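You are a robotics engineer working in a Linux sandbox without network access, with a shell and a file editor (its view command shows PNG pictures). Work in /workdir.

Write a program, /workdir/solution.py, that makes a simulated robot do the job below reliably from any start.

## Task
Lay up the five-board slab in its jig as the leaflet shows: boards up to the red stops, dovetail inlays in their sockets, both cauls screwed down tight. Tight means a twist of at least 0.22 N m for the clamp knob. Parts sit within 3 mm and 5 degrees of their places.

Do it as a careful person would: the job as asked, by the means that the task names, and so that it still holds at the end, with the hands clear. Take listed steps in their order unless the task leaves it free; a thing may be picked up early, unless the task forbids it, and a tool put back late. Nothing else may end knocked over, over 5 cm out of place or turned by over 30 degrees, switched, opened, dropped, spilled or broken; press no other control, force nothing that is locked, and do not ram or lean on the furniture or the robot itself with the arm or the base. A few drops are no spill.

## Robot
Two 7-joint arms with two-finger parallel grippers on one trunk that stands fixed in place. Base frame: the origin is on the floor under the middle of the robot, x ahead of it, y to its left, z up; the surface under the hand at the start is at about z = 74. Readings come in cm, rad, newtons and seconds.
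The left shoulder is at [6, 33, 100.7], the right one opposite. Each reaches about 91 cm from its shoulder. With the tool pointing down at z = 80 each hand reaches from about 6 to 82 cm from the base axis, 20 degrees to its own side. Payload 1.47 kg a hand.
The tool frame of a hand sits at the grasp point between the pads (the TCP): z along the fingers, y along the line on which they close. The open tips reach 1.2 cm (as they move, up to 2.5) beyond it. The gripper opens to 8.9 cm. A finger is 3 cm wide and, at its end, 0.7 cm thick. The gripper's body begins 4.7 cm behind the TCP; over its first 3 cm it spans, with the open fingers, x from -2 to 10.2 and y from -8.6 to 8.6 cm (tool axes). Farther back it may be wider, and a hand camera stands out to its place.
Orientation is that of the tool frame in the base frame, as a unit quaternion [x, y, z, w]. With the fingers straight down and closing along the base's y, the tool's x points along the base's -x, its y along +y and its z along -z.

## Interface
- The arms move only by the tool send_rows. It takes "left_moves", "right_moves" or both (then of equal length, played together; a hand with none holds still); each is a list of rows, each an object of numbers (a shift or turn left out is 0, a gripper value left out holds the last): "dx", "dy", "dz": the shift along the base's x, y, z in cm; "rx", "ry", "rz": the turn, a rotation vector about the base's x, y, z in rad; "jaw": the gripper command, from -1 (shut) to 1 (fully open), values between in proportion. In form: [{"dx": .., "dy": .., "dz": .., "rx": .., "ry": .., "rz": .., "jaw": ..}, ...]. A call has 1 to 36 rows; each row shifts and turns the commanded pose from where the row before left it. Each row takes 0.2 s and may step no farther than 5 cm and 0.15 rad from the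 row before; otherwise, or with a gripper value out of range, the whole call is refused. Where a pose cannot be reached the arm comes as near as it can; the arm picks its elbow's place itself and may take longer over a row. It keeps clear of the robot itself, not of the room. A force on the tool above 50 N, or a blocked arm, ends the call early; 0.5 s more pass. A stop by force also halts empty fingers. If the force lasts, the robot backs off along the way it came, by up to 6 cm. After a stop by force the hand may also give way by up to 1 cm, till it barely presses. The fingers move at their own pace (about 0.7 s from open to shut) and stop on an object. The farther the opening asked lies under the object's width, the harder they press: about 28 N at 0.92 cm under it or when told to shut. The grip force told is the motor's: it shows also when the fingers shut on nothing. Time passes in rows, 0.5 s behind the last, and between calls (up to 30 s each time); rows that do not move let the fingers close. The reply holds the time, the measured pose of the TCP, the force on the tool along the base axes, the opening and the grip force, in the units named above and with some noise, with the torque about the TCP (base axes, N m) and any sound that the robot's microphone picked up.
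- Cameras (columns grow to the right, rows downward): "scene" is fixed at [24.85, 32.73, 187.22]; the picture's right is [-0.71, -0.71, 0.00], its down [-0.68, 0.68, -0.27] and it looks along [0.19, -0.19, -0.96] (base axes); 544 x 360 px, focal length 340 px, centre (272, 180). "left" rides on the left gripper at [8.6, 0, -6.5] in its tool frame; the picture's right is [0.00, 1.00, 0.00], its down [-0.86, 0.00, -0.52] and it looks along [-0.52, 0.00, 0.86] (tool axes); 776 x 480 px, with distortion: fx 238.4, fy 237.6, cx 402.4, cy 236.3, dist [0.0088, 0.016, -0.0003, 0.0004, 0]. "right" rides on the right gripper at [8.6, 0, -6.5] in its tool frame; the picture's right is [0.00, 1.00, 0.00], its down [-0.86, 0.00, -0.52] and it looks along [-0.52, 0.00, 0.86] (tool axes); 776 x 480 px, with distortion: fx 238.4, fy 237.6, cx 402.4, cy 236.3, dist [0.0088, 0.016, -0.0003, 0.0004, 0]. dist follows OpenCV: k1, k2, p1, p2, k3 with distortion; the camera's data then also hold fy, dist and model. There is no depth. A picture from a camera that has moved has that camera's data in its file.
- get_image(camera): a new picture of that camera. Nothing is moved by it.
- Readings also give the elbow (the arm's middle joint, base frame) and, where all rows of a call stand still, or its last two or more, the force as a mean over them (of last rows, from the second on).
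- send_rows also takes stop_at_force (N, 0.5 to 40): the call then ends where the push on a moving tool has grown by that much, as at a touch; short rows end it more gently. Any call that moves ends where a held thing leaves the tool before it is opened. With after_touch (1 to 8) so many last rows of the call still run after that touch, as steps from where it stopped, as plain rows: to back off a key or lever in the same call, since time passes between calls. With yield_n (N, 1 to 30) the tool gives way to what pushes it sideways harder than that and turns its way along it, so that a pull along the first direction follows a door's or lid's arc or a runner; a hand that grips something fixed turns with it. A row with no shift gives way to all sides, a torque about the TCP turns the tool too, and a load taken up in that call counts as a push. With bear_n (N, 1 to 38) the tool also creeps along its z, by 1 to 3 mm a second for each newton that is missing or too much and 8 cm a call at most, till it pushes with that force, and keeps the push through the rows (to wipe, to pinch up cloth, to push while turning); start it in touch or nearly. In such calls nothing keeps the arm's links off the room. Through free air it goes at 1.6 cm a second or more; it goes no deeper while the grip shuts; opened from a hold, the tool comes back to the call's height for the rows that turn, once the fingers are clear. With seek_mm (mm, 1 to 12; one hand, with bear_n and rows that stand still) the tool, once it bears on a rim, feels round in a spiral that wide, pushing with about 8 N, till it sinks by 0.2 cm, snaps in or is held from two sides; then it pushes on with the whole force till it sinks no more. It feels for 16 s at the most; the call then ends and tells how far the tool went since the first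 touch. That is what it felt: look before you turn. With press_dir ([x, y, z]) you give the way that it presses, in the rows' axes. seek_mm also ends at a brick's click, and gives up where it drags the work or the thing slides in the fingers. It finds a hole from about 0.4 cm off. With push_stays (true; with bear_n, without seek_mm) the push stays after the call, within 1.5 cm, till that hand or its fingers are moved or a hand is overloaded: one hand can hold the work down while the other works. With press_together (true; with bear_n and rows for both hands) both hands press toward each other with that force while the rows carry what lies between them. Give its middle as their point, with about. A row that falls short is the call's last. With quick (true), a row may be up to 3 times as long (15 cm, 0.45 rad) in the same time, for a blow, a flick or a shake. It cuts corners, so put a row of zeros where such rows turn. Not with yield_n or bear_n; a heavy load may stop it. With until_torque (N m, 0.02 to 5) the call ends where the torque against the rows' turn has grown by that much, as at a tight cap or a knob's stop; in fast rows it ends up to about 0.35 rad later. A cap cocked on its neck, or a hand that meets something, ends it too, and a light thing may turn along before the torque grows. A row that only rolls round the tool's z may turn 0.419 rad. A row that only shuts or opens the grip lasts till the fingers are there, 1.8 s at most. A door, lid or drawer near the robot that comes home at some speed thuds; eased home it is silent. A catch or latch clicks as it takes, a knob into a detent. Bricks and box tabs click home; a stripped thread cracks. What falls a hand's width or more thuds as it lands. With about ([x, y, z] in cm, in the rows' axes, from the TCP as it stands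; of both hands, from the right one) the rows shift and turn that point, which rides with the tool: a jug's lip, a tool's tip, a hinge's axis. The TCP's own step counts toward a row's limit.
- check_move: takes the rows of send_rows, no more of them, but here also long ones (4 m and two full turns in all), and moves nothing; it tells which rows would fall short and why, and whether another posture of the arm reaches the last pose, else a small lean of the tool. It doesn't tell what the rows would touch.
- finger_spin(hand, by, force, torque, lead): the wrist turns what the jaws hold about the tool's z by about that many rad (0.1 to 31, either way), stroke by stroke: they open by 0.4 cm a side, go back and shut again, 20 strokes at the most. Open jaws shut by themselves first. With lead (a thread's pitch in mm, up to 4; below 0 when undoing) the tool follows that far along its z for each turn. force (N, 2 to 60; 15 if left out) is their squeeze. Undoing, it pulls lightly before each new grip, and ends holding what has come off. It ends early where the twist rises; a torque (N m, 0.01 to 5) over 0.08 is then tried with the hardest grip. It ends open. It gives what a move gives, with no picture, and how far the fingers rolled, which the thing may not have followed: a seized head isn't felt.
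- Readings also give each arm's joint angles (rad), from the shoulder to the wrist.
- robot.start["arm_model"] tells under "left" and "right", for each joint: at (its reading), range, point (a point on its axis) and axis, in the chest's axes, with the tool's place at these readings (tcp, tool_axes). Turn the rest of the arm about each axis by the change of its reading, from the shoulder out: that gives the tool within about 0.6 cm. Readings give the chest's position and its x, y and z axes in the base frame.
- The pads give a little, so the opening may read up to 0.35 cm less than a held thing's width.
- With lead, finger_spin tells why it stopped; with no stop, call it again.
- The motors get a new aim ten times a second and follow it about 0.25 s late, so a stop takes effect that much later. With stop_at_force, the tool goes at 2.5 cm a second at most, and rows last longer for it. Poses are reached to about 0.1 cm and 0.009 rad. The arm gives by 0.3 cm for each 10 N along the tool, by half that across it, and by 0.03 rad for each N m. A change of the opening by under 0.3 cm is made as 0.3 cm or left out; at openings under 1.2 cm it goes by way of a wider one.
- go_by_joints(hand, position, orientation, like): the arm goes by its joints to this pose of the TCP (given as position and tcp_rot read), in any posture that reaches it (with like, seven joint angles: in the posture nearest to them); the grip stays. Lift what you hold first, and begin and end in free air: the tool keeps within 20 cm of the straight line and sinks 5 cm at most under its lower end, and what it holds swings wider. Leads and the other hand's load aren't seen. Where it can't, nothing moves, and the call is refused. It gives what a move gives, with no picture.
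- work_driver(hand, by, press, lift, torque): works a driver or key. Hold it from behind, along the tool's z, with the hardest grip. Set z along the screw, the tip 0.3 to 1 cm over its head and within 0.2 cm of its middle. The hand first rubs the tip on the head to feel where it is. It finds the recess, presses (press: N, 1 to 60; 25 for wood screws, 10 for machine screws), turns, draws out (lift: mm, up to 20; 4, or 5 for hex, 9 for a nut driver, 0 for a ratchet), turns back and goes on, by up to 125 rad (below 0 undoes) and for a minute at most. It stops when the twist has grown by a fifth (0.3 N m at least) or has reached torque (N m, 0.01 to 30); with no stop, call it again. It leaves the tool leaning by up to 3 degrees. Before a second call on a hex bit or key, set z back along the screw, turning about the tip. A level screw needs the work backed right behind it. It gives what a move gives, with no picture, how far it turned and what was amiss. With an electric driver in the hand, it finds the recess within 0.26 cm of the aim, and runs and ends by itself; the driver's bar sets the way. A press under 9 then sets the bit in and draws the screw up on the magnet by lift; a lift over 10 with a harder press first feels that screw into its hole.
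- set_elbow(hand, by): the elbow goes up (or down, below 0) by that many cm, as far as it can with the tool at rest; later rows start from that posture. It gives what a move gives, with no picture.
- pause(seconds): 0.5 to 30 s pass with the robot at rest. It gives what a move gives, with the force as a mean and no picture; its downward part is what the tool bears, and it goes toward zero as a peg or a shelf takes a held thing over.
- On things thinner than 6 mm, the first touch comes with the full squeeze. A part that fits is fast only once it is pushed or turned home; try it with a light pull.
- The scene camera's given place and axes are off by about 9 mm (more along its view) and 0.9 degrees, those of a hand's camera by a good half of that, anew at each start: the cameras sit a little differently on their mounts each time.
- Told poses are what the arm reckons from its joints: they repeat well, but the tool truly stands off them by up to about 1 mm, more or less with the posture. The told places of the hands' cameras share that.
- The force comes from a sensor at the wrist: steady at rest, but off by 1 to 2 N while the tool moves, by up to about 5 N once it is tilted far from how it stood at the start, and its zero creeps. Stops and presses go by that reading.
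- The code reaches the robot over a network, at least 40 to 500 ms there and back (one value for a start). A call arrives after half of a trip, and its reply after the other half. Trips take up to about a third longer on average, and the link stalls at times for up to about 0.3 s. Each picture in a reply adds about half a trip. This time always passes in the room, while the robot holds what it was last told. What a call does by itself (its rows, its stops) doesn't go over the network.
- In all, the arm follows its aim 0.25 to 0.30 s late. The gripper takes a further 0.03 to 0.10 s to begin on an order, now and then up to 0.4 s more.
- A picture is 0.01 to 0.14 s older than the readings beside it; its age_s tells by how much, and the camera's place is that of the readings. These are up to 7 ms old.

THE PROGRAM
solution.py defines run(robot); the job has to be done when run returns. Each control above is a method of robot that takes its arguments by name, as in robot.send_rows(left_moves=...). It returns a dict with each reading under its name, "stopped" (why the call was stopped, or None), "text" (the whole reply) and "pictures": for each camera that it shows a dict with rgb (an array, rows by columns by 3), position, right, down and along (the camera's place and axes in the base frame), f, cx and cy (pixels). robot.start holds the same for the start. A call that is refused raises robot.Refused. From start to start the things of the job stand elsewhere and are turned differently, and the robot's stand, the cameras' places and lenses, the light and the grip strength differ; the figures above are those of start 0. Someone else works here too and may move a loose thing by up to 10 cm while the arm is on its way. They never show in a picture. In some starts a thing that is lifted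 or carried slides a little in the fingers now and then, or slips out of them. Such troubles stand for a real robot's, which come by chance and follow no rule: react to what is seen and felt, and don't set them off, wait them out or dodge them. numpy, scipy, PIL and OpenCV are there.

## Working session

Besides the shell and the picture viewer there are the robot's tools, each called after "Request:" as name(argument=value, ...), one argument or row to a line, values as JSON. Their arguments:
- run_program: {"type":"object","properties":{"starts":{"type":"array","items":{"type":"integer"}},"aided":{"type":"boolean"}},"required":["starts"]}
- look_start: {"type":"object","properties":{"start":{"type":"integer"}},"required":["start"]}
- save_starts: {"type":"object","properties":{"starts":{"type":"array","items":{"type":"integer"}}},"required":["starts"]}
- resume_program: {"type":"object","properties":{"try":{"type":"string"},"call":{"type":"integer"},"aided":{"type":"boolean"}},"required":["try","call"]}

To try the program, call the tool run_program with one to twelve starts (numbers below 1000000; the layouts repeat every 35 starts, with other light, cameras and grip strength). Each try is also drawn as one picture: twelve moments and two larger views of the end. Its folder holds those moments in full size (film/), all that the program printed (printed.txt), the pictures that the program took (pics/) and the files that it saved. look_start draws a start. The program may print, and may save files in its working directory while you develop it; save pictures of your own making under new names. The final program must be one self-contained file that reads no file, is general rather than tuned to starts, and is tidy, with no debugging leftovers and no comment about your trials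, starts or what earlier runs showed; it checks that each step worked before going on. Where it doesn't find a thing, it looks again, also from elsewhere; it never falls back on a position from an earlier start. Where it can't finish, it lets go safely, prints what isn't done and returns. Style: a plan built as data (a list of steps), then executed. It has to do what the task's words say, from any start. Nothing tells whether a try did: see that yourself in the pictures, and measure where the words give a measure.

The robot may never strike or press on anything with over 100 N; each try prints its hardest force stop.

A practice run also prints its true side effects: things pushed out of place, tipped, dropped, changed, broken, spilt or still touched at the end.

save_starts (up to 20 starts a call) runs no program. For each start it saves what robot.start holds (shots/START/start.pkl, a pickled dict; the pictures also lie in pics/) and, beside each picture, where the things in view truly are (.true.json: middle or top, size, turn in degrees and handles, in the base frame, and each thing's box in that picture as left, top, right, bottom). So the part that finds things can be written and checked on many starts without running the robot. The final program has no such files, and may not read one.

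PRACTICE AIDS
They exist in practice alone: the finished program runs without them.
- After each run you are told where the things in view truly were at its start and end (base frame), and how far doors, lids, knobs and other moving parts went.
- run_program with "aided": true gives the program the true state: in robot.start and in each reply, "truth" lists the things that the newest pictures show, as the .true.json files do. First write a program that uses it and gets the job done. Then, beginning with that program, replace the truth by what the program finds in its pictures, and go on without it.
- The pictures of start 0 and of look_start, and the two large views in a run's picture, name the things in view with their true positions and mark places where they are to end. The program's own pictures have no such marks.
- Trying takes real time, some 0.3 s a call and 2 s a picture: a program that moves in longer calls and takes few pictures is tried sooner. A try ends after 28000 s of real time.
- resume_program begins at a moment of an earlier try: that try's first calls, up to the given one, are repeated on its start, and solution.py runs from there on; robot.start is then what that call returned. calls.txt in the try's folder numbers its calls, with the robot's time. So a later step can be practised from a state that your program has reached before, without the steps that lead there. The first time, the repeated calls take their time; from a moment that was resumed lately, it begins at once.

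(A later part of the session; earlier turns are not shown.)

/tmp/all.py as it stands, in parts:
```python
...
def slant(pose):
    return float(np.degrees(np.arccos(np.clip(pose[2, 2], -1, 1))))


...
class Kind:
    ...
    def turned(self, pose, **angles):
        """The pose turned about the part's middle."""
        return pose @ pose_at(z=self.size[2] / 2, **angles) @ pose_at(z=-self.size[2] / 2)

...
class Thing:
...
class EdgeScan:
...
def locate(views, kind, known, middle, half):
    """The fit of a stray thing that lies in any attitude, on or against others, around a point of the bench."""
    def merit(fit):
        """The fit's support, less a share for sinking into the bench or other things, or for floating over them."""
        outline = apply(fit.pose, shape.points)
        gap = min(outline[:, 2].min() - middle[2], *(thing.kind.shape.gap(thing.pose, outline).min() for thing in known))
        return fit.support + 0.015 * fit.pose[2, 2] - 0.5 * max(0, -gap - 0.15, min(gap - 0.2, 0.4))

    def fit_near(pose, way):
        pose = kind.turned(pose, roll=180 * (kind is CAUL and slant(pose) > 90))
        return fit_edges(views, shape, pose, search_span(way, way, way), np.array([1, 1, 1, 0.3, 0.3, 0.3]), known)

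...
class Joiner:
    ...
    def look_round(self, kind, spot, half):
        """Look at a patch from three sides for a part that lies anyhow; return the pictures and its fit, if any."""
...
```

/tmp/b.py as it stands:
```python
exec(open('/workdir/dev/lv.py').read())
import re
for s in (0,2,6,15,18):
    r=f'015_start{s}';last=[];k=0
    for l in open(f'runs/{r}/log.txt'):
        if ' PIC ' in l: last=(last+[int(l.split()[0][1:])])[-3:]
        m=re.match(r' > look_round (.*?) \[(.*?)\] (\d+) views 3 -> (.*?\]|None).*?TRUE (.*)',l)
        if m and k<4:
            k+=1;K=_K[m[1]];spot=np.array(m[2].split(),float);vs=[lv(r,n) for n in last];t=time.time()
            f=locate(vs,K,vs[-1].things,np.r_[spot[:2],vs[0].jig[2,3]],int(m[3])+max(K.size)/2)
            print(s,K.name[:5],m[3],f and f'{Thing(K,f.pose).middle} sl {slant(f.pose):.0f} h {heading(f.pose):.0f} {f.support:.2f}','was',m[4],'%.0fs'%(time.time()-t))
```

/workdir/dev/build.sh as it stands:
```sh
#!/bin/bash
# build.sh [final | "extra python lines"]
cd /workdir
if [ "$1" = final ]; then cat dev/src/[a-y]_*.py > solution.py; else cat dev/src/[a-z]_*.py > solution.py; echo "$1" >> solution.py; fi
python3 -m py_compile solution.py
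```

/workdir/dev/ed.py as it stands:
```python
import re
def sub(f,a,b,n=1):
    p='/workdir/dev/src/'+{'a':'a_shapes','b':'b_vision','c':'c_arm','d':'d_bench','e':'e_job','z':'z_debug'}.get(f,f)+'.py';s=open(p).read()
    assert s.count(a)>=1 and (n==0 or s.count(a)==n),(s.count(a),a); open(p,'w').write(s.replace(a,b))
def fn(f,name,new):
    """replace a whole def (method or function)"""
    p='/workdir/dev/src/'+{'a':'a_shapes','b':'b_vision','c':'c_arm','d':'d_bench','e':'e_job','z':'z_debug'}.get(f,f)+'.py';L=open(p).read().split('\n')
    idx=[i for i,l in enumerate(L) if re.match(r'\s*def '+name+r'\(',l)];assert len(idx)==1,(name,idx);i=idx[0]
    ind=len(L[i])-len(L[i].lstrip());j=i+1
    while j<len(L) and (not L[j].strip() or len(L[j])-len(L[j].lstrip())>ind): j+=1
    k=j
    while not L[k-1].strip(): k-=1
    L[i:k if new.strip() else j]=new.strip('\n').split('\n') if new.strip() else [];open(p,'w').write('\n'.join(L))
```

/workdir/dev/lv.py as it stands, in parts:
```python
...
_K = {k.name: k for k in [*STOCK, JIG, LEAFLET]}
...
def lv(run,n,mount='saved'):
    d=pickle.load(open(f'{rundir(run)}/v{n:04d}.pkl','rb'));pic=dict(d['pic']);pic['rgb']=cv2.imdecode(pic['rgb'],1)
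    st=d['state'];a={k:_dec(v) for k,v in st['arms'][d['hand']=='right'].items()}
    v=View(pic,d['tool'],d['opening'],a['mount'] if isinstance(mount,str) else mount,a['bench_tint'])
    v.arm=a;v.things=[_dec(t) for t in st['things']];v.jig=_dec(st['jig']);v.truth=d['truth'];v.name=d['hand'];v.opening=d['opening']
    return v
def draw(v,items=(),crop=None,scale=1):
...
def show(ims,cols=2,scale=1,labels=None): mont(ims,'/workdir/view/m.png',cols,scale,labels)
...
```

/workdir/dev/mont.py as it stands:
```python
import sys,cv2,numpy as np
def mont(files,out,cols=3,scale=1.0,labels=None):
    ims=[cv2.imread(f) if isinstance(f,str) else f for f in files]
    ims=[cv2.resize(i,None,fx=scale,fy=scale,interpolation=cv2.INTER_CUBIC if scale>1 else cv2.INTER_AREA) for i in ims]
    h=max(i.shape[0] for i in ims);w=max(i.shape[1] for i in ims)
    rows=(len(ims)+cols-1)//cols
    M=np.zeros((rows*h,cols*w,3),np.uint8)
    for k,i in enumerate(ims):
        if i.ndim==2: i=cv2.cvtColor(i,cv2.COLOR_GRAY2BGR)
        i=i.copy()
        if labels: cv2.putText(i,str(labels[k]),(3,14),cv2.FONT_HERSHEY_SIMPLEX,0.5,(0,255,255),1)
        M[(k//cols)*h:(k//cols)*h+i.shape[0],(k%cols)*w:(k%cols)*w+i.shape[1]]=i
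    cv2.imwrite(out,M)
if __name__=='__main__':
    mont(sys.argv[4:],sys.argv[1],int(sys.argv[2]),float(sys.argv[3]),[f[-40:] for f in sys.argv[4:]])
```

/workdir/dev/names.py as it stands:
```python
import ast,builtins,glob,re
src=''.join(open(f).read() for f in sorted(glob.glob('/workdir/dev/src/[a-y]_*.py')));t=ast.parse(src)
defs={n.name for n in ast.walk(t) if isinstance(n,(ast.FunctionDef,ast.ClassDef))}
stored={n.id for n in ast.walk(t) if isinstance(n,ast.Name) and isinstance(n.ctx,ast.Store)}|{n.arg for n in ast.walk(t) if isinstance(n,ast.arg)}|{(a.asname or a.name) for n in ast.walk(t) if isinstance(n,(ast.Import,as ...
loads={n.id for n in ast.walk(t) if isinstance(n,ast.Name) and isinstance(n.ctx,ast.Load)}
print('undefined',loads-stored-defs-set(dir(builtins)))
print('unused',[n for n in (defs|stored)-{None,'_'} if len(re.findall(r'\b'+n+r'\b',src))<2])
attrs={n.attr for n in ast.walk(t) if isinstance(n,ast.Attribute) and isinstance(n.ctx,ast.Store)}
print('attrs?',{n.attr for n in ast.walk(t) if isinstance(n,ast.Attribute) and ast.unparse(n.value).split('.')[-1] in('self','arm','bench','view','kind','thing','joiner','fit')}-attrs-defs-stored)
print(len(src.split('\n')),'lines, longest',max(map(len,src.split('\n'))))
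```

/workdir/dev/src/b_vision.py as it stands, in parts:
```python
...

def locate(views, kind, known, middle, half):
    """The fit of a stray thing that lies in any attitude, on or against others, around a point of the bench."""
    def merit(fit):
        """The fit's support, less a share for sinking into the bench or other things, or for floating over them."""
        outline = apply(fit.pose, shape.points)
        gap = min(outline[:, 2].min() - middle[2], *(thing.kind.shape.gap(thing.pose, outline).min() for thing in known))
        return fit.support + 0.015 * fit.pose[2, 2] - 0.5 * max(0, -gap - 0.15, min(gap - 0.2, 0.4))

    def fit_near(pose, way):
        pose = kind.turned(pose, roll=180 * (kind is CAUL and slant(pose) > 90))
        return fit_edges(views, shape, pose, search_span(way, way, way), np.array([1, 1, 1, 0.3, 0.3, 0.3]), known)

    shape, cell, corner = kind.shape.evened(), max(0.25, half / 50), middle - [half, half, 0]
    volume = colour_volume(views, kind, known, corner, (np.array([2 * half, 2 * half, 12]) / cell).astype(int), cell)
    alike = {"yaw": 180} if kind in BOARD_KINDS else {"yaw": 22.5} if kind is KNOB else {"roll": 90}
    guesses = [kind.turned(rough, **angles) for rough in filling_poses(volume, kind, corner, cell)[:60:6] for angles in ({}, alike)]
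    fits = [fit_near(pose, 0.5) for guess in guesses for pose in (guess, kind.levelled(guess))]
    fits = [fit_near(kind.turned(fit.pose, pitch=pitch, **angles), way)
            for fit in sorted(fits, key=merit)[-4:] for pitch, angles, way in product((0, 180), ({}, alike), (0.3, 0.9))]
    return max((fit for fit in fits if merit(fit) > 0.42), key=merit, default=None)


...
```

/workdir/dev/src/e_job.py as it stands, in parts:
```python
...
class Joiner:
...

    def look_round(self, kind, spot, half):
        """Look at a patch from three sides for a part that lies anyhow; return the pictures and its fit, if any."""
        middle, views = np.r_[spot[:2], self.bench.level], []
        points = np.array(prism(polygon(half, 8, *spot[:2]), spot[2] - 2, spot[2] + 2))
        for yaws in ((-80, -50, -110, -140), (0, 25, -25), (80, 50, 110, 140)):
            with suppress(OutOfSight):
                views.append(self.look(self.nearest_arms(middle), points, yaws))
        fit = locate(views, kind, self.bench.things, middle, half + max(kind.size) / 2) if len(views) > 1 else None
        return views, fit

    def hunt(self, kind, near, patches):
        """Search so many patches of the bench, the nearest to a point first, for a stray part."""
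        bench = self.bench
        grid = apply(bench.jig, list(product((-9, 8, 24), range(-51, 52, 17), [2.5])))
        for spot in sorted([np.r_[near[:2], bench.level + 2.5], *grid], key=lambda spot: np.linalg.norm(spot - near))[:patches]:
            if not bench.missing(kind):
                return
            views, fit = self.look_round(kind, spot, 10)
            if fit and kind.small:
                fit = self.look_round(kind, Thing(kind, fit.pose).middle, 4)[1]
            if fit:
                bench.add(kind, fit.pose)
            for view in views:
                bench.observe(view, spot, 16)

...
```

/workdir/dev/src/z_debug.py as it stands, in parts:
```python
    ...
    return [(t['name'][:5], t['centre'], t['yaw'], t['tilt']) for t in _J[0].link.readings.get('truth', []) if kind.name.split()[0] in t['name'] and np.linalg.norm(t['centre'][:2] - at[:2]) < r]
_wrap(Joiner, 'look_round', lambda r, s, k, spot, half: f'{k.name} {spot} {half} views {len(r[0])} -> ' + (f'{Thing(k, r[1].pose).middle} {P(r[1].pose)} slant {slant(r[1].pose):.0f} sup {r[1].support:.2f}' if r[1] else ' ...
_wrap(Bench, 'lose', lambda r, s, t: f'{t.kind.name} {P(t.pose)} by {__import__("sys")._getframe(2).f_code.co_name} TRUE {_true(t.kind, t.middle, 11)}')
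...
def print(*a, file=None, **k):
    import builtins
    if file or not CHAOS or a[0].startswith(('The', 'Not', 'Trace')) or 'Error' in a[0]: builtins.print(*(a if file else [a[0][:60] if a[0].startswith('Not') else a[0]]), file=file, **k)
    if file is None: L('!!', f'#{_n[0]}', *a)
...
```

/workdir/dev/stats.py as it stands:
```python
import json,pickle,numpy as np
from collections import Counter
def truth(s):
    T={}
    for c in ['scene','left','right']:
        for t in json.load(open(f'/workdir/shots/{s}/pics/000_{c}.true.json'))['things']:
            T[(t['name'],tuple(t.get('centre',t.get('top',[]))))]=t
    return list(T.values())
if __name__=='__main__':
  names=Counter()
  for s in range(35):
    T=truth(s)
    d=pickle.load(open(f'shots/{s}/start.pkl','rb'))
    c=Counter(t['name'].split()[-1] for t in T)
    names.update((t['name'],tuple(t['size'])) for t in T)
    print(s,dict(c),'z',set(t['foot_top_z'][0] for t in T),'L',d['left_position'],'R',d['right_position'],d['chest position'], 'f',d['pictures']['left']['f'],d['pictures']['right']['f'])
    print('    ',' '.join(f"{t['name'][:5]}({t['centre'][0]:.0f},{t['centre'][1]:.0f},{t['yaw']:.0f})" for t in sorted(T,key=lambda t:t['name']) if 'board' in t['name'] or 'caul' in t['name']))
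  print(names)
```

```bash
cd /workdir; sed -n 311,600p dev/src/e_job.py
```

```text
        for tilt, arm in product((0, 10, 20), sorted(self.arms, key=lambda arm: arm in self.parked)):
            start = jig @ tips_at(x - back[0], y - back[1], 2.4, opening, 0, tilt)
            end = shifted(start, way * (travel + 1.8))
            if all(np.isfinite(arm.strain(tool)) for tool in (raised(start, HOVER), start, end)):
                if distance(arm.aim, start) > 5 or abs((arm.aim[:3, 3] - start[:3, 3]) @ way) > 0.5:
                    arm.move(raised(arm.aim, max(0, start[2, 3] + HOVER - arm.aim[2, 3])))
                    arm.jaws(opening)
                    self.go(arm, raised(start, HOVER))
                if arm.feel(start, 5, 0.5):
                    raise Trouble("the fingers met something beside the boards")
                held = arm.feel(end, 6, 0.2)
                arm.move(shifted(arm.aim, -1.2 * way), pace=1)
                if not held:
                    raise Trouble("the boards were not felt at the stops")
                return arm
        raise Trouble("the boards are out of reach")

    def measure_boards(self, boards):
        """Take a picture of the boards on the rails, and tell how far each lies off its place along x and y."""
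        bench, points = self.bench, self.area(-10, 12, -13, 14, SLAB_TOP)
        view = self.look(self.nearest_arms(points.mean(axis=0)), points)
        jig = fit_edges([view], JIG.shape, bench.jig, search_span(0.3, 0.3, yaw=0.5), others=bench.things[1:]).pose
        for board in boards:
            guess = jig @ inverse(bench.jig) @ board.pose
            fit = fit_edges([view], board.kind.shape, guess, search_span(0.6, 0.9, yaw=1.5), others=bench.others(board))
            if fit.support < 0.5:
                self.miss(board, f"the {board.kind.name} is not seen in its place")
            board.pose = bench.jig @ inverse(jig) @ fit.pose
        return np.array([self.offset(board)[:2, 3] for board in boards])

    def offset(self, board):
        """A board's pose in the frame of its place."""
        return inverse(self.bench.jig @ board_place(BOARD_KINDS.index(board.kind))) @ board.pose

    def laid_boards(self):
        return [thing for kind in BOARD_KINDS for thing in self.bench.things if thing.kind is kind and thing.placed]

    def lay_board(self, index):
        """Set a board on the rails with room for the fingers, then slide it up to those before it."""
        kind, place = BOARD_KINDS[index], board_place(index)
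        if index:
            self.lay_board(index - 1)
        if any(board.kind is kind for board in self.laid_boards()):
            return
        landing = self.bench.jig @ place @ pose_at(-2.1, -0.5)
        board = self.loose_parts(kind, landing)[0]
        x, y, z, *turn = twist_between(np.eye(4), self.offset(board))
        if x > 0.5 or not -3 < y < 0.3 or abs(z) > 0.25 or np.hypot(*turn[:2]) > 0.03 or abs(turn[2]) > 0.2:
            board = self.set_down(*self.fetch(kind, landing))
            x, y = self.offset(board)[:2, 3]
        self.push(place[0, 3] + x - BOARD_WIDTH / 2, 0, (1, 0, 0), -x)
        board.pose = self.bench.jig @ place @ pose_at(0, y)
        if abs(self.measure_boards([*self.laid_boards(), board])[-1, 0]) > 0.3:
            raise Trouble("the board is not up to the stops")
        board.placed = True

    def square_boards(self):
        """Push every board against the fence, and all of them against the stops."""
        self.lay_board(len(BOARDS) - 1)
        boards = self.laid_boards()
        for index, board in enumerate(boards):
            gap = max(0.3, 0.1 - self.offset(board)[1, 3])
            self.push(board_place(index)[0, 3], FENCE_Y - BOARD_LENGTH - gap, (0, 1, 0), gap)
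            board.pose = self.bench.jig @ board_place(index)
        self.push(STOP_X - len(BOARDS) * BOARD_WIDTH - 0.3, 0, (1, 0, 0), 0.3)
        errors = self.measure_boards(boards)
        if abs(errors).max() > 0.2 or abs(np.diff(errors[:, 1])).max() > 0.1:
            raise Trouble("the boards are not flush")

    # ---- inlays

    def take_aim(self, arm, over):
        """Hold the load over its place, drawn back for the camera to look down on that; return the picture and what may hide it."""
        tool = over @ inverse(arm.load_pose)
        shifts = [-back * tool[:3, 0] * [1, 1, 0] for back in ((6, 3, 0) if arm.load.kind.small else (0,))]
        shift = next((shift for shift in shifts if np.isfinite(arm.strain(shifted(tool, shift)))), shifts[-1])
        view = self.carry(arm, shifted(over, shift))
        load = Thing(arm.load.kind, arm.tool @ arm.load_pose)
        arm.move(over @ inverse(arm.load_pose))
        return view, load

    def work_in(self, arm, rim, spots, probe, depth):
        """Lower the load from its pose at a rim to a depth under that, feeling round where its given spots catch."""
        def sunk():
            return rim[2, 3] - apply(arm.tool @ arm.load_pose, spots)[:, 2].max()

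        for trial in range(20):
            aside = np.sqrt(trial / 19) * np.array([0.32 * np.cos(2.4 * trial), 0.2 * np.sin(2.4 * trial), 0])
            tool = shifted(rim, apply(pose_at(yaw=heading(arm.aim)), aside)) @ inverse(arm.load_pose)
            arm.move(raised(tool, 0.3), pace=1)
            arm.settle(raised(tool, 0.3), apply(arm.load_pose, spots), 0.04 * len(spots))
            arm.follow(arm.route([raised(arm.aim, tool[2, 3] - probe - arm.aim[2, 3])], 0.2))
            if not arm.load.kind.small:
                self.inspect_load(arm)
            entered = sunk() > 0.55 * probe
            if entered and depth > probe:
                arm.feel(raised(arm.aim, probe - depth - 0.9), 7, 0.2)
            if entered and sunk() > depth - 0.4:
                return
            arm.move(raised(arm.aim, tool[2, 3] + 0.6 + entered - arm.aim[2, 3]), pace=0.5)
            if entered or trial % 4 == 3:
                self.inspect_load(arm)
        raise Trouble(f"the {arm.load.kind.name} catches and does not go in")

    def leave_at(self, arm, goal):
        """Let go of the load in its place, and see that it lies there."""
        thing = self.release(arm)
        fit = fit_edges([arm.picture()], thing.kind.shape, goal, search_span(0.6, 0.6), others=self.bench.others(thing))
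        if fit.support < 0.45 or distance(fit.pose, goal) > 0.3:
            self.miss(thing, f"the {thing.kind.name} is not seen in its place")
        thing.pose, thing.placed = goal, True

    def set_inlay(self, joint, y):
        bench = self.bench
        socket = pose_at(STOP_X - (joint + 1) * BOARD_WIDTH, y + FENCE_Y - BOARD_LENGTH / 2, SLAB_TOP - SOCKET_DEPTH)
        if bench.in_place(INLAY, bench.jig @ socket):
            return
        arm, goal = self.fetch(INLAY, bench.jig @ socket)
        view, load = self.take_aim(arm, raised(goal, SOCKET_DEPTH + 2.6))
        guesses = []
        for index in (joint, joint + 1):
            board, place = self.laid_boards()[index], bench.jig @ board_place(index)
            fit = fit_edges([view], board.kind.shape, place, search_span(0.4, 0.4, yaw=1), others=[*bench.others(board), load], focus=goal[:3, 3])
            if fit.support < 0.4:
                raise Trouble("the socket is not clear in the picture")
            guesses.append(fit.pose @ inverse(place) @ goal)
        goal = twisted(guesses[0], twist_between(*guesses) / 2)
        self.work_in(arm, raised(goal, SOCKET_DEPTH), [(0, 0, 0)], 0.4, SOCKET_DEPTH)
        self.leave_at(arm, goal)

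    # ---- cauls and knobs

    def aim_at_studs(self, arm, goal):
        """Bring the load over the studs, and return its goal as this arm's camera has it."""
        bench = self.bench
        view, load = self.take_aim(arm, raised(goal, bench.level + STUD_TOP + 1.8 - goal[2, 3]))
        fit = fit_edges([view], JIG.shape, bench.jig, search_span(0.3, 0.3, yaw=0.5), others=[*bench.things[1:], load],
                        focus=goal[:3, 3] if load.kind.small else None)
        return fit.pose @ inverse(bench.jig) @ goal if fit.support > 0.4 else goal

    def fit_caul(self, y):
        place = self.bench.jig @ pose_at(0, y, SLAB_TOP)
        if self.bench.in_place(CAUL, place):
            return
        arm, goal = self.fetch(CAUL, place)
        goal = self.aim_at_studs(arm, goal)
        self.work_in(arm, raised(goal, STUD_TOP - SLAB_TOP), [(-STUD_X, 0, 0), (STUD_X, 0, 0)], 0.7, STUD_TOP - SLAB_TOP)
        self.leave_at(arm, goal)

    def start_knob(self, x, y):
        """Set a knob on its stud and run it down till it stands just over the caul."""
        bench = self.bench
        knob = bench.in_place(KNOB, bench.jig @ pose_at(x, y, CAUL_TOP), THREAD_TOP + 0.2 - CAUL_TOP)
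        if not knob:
            arm, goal = self.fetch(KNOB, bench.jig @ pose_at(x, y, STUD_TOP))
            self.work_in(arm, self.aim_at_studs(arm, goal), [(0, 0, 0)], LEAD_IN, LEAD_IN)
            knob = self.release(arm, 1.2)
            knob.pose, knob.placed = pose_at(*knob.pose[:2, 3], bench.level + THREAD_TOP, heading(knob.pose)), True
        turns = (knob.pose[2, 3] - bench.level - CAUL_TOP - 0.15) / THREAD_PITCH
        if turns > 0.2:
            self.turn_knob(knob, 45 * round(8 * turns), 0.4)
        return knob

    def turn_knob(self, knob, most, rate):
        """Turn a knob clockwise, stroke by stroke, by an angle or till it is tight; tell whether it is."""
        arm, grip, stroke = self.bench.stroke_for(self.nearest_arms(knob.pose[:3, 3]), knob)
        self.go(arm, raised(knob.pose @ grip.tool, HOVER))
        arm.jaws(KNOB_WIDTH + 1.2)
        tight = False
        while most > 0 and not tight:
            start, centre, angle = knob.pose @ grip.tool, knob.pose[:3, 3], min(stroke, most)
            arm.move(start, pace=1.5)
            idle = arm.twist(centre)
            arm.jaws(0)
            if abs(arm.opening - KNOB_WIDTH) > 0.35:
                self.miss(knob, "the knob is not on its stud")
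            if arm.turn(-angle, centre, rate, until_torque=0.2):
                for _ in range(12):
                    arm.turn(-0.7, centre, rate)
                    tight = arm.twist(centre) - idle > TIGHT
                    if tight:
                        break
                angle = (heading(start) - heading(arm.tool) + 10) % 360 - 10
            arm.jaws(KNOB_WIDTH + 1.2)
            most -= max(angle, 5)
            sunk = min(THREAD_PITCH * angle / 360, centre[2] - self.bench.level - CAUL_TOP)
            knob.pose = knob.pose @ pose_at(z=-sunk, yaw=-wrap(angle, 45))
            if most > 0 and not tight:
                arm.turn(angle, centre, 0.4)
        arm.move(raised(arm.aim, HOVER), pace=2)
        return tight

    def tighten(self, y):
        """Tighten a caul's two knobs by turns, since one alone would lever the caul off the slab."""
        knobs, in_a_row = [self.start_knob(x, y) for x in (-STUD_X, STUD_X)], 0
        for knob in knobs * 16:
            in_a_row = in_a_row + 1 if self.turn_knob(knob, 90, 0.07) else 0
            if in_a_row == 3:
                return
        raise Trouble("the knobs do not get tight")

    # ---- setbacks

    def recover(self):
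        """After a failed attempt: put back what is held, get the hands clear, and find what has gone astray."""
        bench = self.bench
        for arm in self.arms if self.upset else ():
            if arm.load and not arm.holding:
                arm.load.pose = arm.tool @ arm.load_pose
                bench.lose(arm.load)
                arm.load = None
            if not arm.load:
                arm.jaws(arm.opening + 1.2)
            arm.withdraw(min(arm.tool[2, 3] + HOVER, bench.level + 18))
            if arm.load:
                bench.lose(self.set_aside(arm, arm.taken_at))
        self.upset = False
        self.find_lost()

    def give_up(self):
        """Leave nothing in the hands, and the hands clear of the work, as far as that can be done."""
        self.bench.lost = []
        for arm in sorted(self.arms, key=lambda arm: not arm.load):
            with suppress(Trouble):
                if arm.load and arm.holding:
                    arm.feel(raised(arm.aim, self.bench.level - arm.aim[2, 3]), 4, 0.5)
            arm.load = None
            with suppress(Trouble):
                arm.jaws(arm.opening + 1.2)
                arm.withdraw(self.bench.level + 16)
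                self.park(arm)

    def finish(self):
        for arm in self.arms:
            self.park(arm)


# ---------------------------------------------------------------- the plan


@dataclass
class Step:
    what: str
    skill: str
    arguments: tuple = ()
    attempts: int = 10


def make_plan():
    """The leaflet's steps in their order: boards, inlays, cauls, knobs."""
    sides = {"left": RAIL_Y, "right": -RAIL_Y}
    plan = [Step("find the jig", "find_fixtures")]
    plan += [Step(f"calibrate the {name} camera", "calibrate", (name,)) for name in SHOULDERS]
    plan += [Step("find the parts", "survey")]
    plan += [Step(f"lay the {colour} board", "lay_board", (index,)) for index, colour in enumerate(BOARDS)]
    plan += [Step("push the boards up to the stops", "square_boards")]
    plan += [Step(f"set inlay {number + 1} between {BOARDS[joint]} and {BOARDS[joint + 1]}", "set_inlay", (joint, y))
             for joint, sockets in enumerate(JOINTS) for number, y in enumerate(sockets)]
    plan += [Step("push the slab up to the stops", "square_boards")]
    plan += [Step(f"fit the {side} caul", "fit_caul", (y,)) for side, y in sides.items()]
    for side, y in sides.items():
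        plan += [Step(f"run down the {end} {side} knob", "start_knob", (x, y)) for end, x in (("far", STUD_X), ("near", -STUD_X))]
        plan += [Step(f"tighten the {side} knobs", "tighten", (y,))]
    return plan + [Step("clear the hands", "finish")]


def perform(joiner, step):
    """Try a step till it has worked, and tell whether it has."""
    for _ in range(step.attempts):
        try:
            joiner.recover()
            getattr(joiner, step.skill)(*step.arguments)
            return True
        except Trouble as trouble:
            print(f"{step.what}: {trouble}")
            joiner.upset = True
    return False


def run(robot):
    joiner, plan = Joiner(robot), make_plan()
    for number, step in enumerate(plan):
        if not perform(joiner, step):
            joiner.give_up()
            print("Not done: " + "; ".join(rest.what for rest in plan[number:]))
            return
    print("The slab is laid up and clamped.")
```

```bash
cd /workdir; cat > /tmp/c.py <<'E'
exec(open('/workdir/dev/lv.py').read())
import re
for s in (18,):
    r=f'015_start{s}';last=[];k=0
    for l in open(f'runs/{r}/log.txt'):
        if ' PIC ' in l: last=(last+[int(l.split()[0][1:])])[-3:]
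        m=re.match(r' > look_round (.*?) \[(.*?)\] (\d+) views 3 -> (.*?\]|None).*?TRUE (.*)',l)
        if m:
            print(last,l)
            K=_K[m[1]];spot=np.array(m[2].split(),float);vs=[lv(r,n) for n in last]
            _fe=fit_edges;log=[]
            def fit_edges(*a,**k):
                f=_fe(*a,**k);log.append(f);return f
            f=locate(vs,K,vs[-1].things,np.r_[spot[:2],vs[0].jig[2,3]],int(m[3])+max(K.size)/2)
            fit_edges=_fe
            for g in sorted(log,key=lambda g:-g.support)[:6]: print(Thing(K,g.pose).middle,'%.0f %.2f'%(slant(g.pose),g.support))
            if k==0: show([draw(v,[(K.shape,max(log,key=lambda g:g.support).pose)]) for v in vs],2)
            k+=1
E
OMP_NUM_THREADS=1 python3 /tmp/c.py
```

```text
[61, 64, 67]  > look_round brown board [52.87 38.33 76.6 ] 10 views 3 -> [53.93 41.11 74.96] (53.93 41.11 73.96|0.2 -0.0 0.0) slant 0 sup 0.75 TRUE [('brown', [54.1, 41.1, 75.0], -90.0, 0)]

[53.9  41.11 74.93] 2 0.78
[53.9  41.11 74.91] 1 0.77
[53.91 41.11 74.95] 1 0.77
[53.92 41.1  74.95] 1 0.76
[53.92 41.11 74.96] 0 0.76
[53.92 41.11 74.96] 0 0.76
[304, 307, 310]  > look_round inlay [65.92 -0.48 76.6 ] 10 views 3 -> [66.48 -0.86 80.08] (66.50 -0.85 78.88|160.3 0.9 -0.6) slant 1 sup 0.87 TRUE [('dovet', [68.2, 14.5, 79.2], 90.0, 0), ('dovet', [66.6, -0.8, 80.2], -110.0, 0)]

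[66.46 -0.87 80.09] 0 0.84
[66.46 -0.87 80.09] 0 0.84
[66.46 -0.87 80.09] 0 0.84
[66.46 -0.87 80.09] 0 0.84
[66.46 -0.87 80.09] 0 0.84
[66.46 -0.87 80.09] 0 0.84
[313, 316, 319]  > look_round inlay [66.48 -0.86 80.08] 4 views 3 -> [66.47 -0.84 80.17] (66.47 -0.83 78.97|160.2 -0.3 -0.4) slant 1 sup 0.86 TRUE [('dovet', [66.6, -0.8, 80.2], -110.0, 0)]

[66.47 -0.86 80.18] 0 0.78
[66.47 -0.86 80.18] 0 0.78
[66.47 -0.86 80.18] 0 0.78
[66.47 -0.86 80.18] 0 0.78
[66.47 -0.86 80.18] 0 0.78
[66.47 -0.86 80.18] 0 0.78
[606, 609, 612]  > look_round knob [ 48.   -26.35  76.6 ] 10 views 3 -> [ 47.77 -26.01  75.1 ] (47.72 -25.99 74.05|-158.3 -2.2 -2.5) slant 3 sup 0.70 TRUE [('clamp', [52.2, -33.2, 75.0], 144.0, 0)]

[ 47.84 -26.04  75.88] 179 0.48
[ 47.83 -26.04  75.88] 179 0.47
[ 47.93 -26.27  75.28] 44 0.38
[ 48.02 -26.07  75.4 ] 21 0.38
[ 47.95 -26.25  75.39] 44 0.37
[ 47.94 -26.27  75.31] 44 0.35
[615, 618, 621]  > look_round knob [ 47.77 -26.01  75.1 ] 4 views 3 -> [ 47.84 -26.05  75.16] (47.85 -26.05 74.11|-66.5 -0.2 0.3) slant 0 sup 0.75 TRUE []

[ 47.81 -26.06  75.16] 2 0.73
[ 47.81 -26.06  75.16] 2 0.73
[ 47.81 -26.06  75.16] 2 0.73
[ 47.81 -26.06  75.16] 2 0.73
[ 47.84 -26.05  75.16] 0 0.72
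[ 47.84 -26.05  75.16] 0 0.72
```

View /workdir/view/m.png

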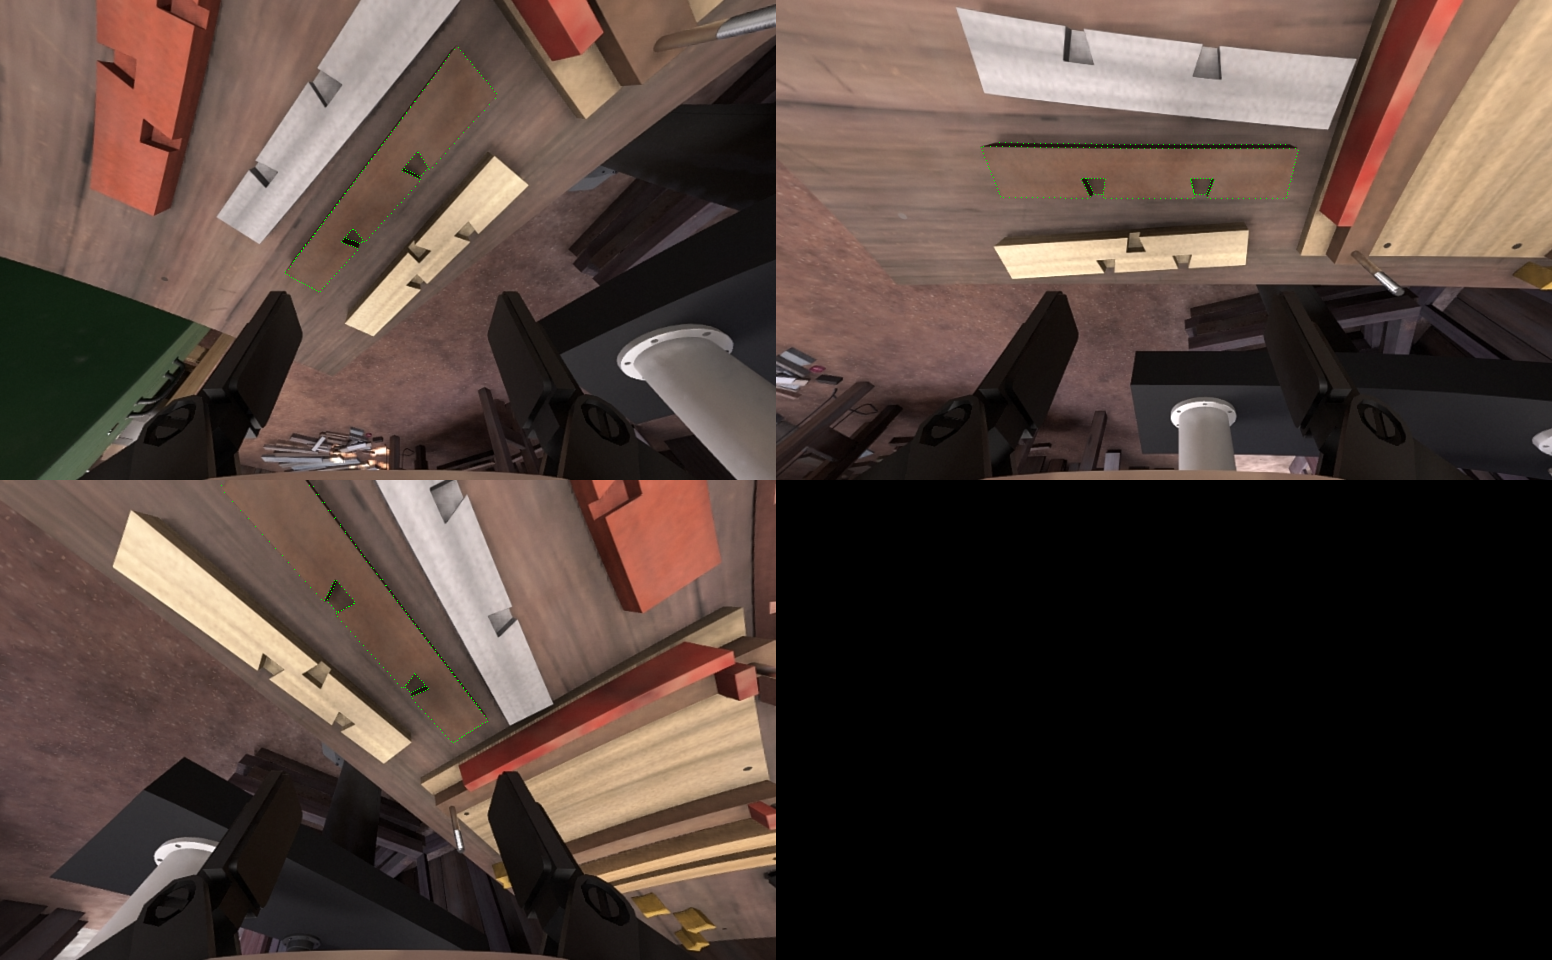

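```bash
cd /workdir; cat > /tmp/e.py <<'E'
exec(open('/workdir/dev/ed.py').read())
sub('b','''    fits = [fit_near(kind.turned(fit.pose, pitch=pitch, **angles), way)
            for fit in sorted(fits, key=merit)[-4:] for pitch, angles, way in product((0, 180), ({}, alike), (0.3, 0.9))]
    return max((fit for fit in fits if merit(fit) > 0.42), key=merit, default=None)''',
'''    for keep in (4, 1):
        fits += [fit_near(kind.turned(fit.pose, pitch=pitch, **angles), way)
                 for fit in sorted(fits, key=merit)[-keep:] for pitch, angles, way in product((0, 180), ({}, alike), (0.3, 0.9))]
    return max((fit for fit in fits if merit(fit) > least_merit), key=merit, default=None)''')
sub('b','def locate(views, kind, known, middle, half):','def locate(views, kind, known, middle, half, least_merit):')
sub('e','def look_round(self, kind, spot, half):','def look_round(self, kind, spot, half, least_merit):')
sub('e','''        fit = locate(views, kind, self.bench.things, middle, half + max(kind.size) / 2) if len(views) > 1 else None
        return views, fit''','''        if len(views) < 2:
            return views, None
        return views, locate(views, kind, self.bench.things, middle, half + max(kind.size) / 2, least_merit)''')
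sub('e','self.look_round(kind, spot, 10)','self.look_round(kind, spot, 10, 0.3 if kind.small else 0.42)')
sub('e','Thing(kind, fit.pose).middle, 4)[1]','Thing(kind, fit.pose).middle, 4, 0.42)[1]')
sub('z',"lambda r, s, k, spot, half:","lambda r, s, k, spot, half, m:")
E
python3 /tmp/e.py; sed -i 's#int(m\[3\])+max(K.size)/2)#int(m[3])+max(K.size)/2,0.3)#' /tmp/b.py /tmp/c.py; OMP_NUM_THREADS=1 python3 /tmp/b.py; python3 dev/names.py; dev/build.sh "CHAOS={'inlay':0.06,'knob':0.08,'board':0.04,'caul':0.08}"
```

```text
0 brown 10 [36.76 45.26 74.99] sl 1 h -2 0.82 was [36.77 45.26 74.99] 9s
0 pink  10 [60.92 38.18 74.93] sl 0 h -1 0.87 was [60.92 38.18 74.92] 11s
0 inlay 10 [ 71.92 -15.35  75.08] sl 2 h -122 0.67 was [ 71.98 -15.36  75.08] 6s
0 inlay 4 [ 71.9  -15.36  75.11] sl 1 h -122 0.78 was [ 71.89 -15.36  75.09] 6s
2 inlay 10 [ 61.2  -46.16  75.15] sl 0 h -47 0.81 was [ 61.16 -46.17  75.12] 6s
2 inlay 4 [ 61.18 -46.14  75.16] sl 0 h -46 0.66 was [ 61.18 -46.14  75.17] 6s
6 inlay 10 [ 55.2  -44.79  75.11] sl 1 h -131 0.77 was [ 55.18 -44.78  75.12] 6s
6 inlay 4 [ 55.21 -44.8   75.18] sl 1 h -131 0.75 was [ 55.2  -44.79  75.16] 6s
6 caul 10 [ 54.97 -14.86  74.98] sl 1 h -1 0.94 was [ 54.01 -14.83  74.95] 7s
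6 knob 10 [ 68.68 -26.65  75.09] sl 1 h 120 0.77 was [ 68.64 -26.64  75.1 ] 6s
15 caul 10 [73.63 -5.91 74.96] sl 1 h -89 0.93 was [73.65 -5.91 74.94] 8s
15 caul 10 [73.62 -5.93 74.94] sl 2 h -89 0.92 was [73.64 -5.93 74.91] 8s
15 caul 10 [73.61 -5.95 74.91] sl 2 h -89 0.88 was [74.08 -5.93 74.4 ] 8s
15 caul 10 [73.63 -5.92 74.93] sl 2 h 91 0.92 was [74.08 -5.91 74.44] 8s
18 brown 10 [53.92 41.11 74.96] sl 0 h 0 0.76 was [53.93 41.11 74.96] 9s
18 inlay 10 [66.46 -0.87 80.09] sl 0 h -20 0.84 was [66.48 -0.86 80.08] 8s
18 inlay 4 [66.47 -0.86 80.18] sl 0 h -20 0.78 was [66.47 -0.84 80.17] 8s
18 knob 10 [ 47.87 -26.02  75.2 ] sl 5 h 20 0.55 was [ 47.77 -26.01  75.1 ] 6s
undefined set()
unused []
attrs? set()
1830 lines, longest 165
```

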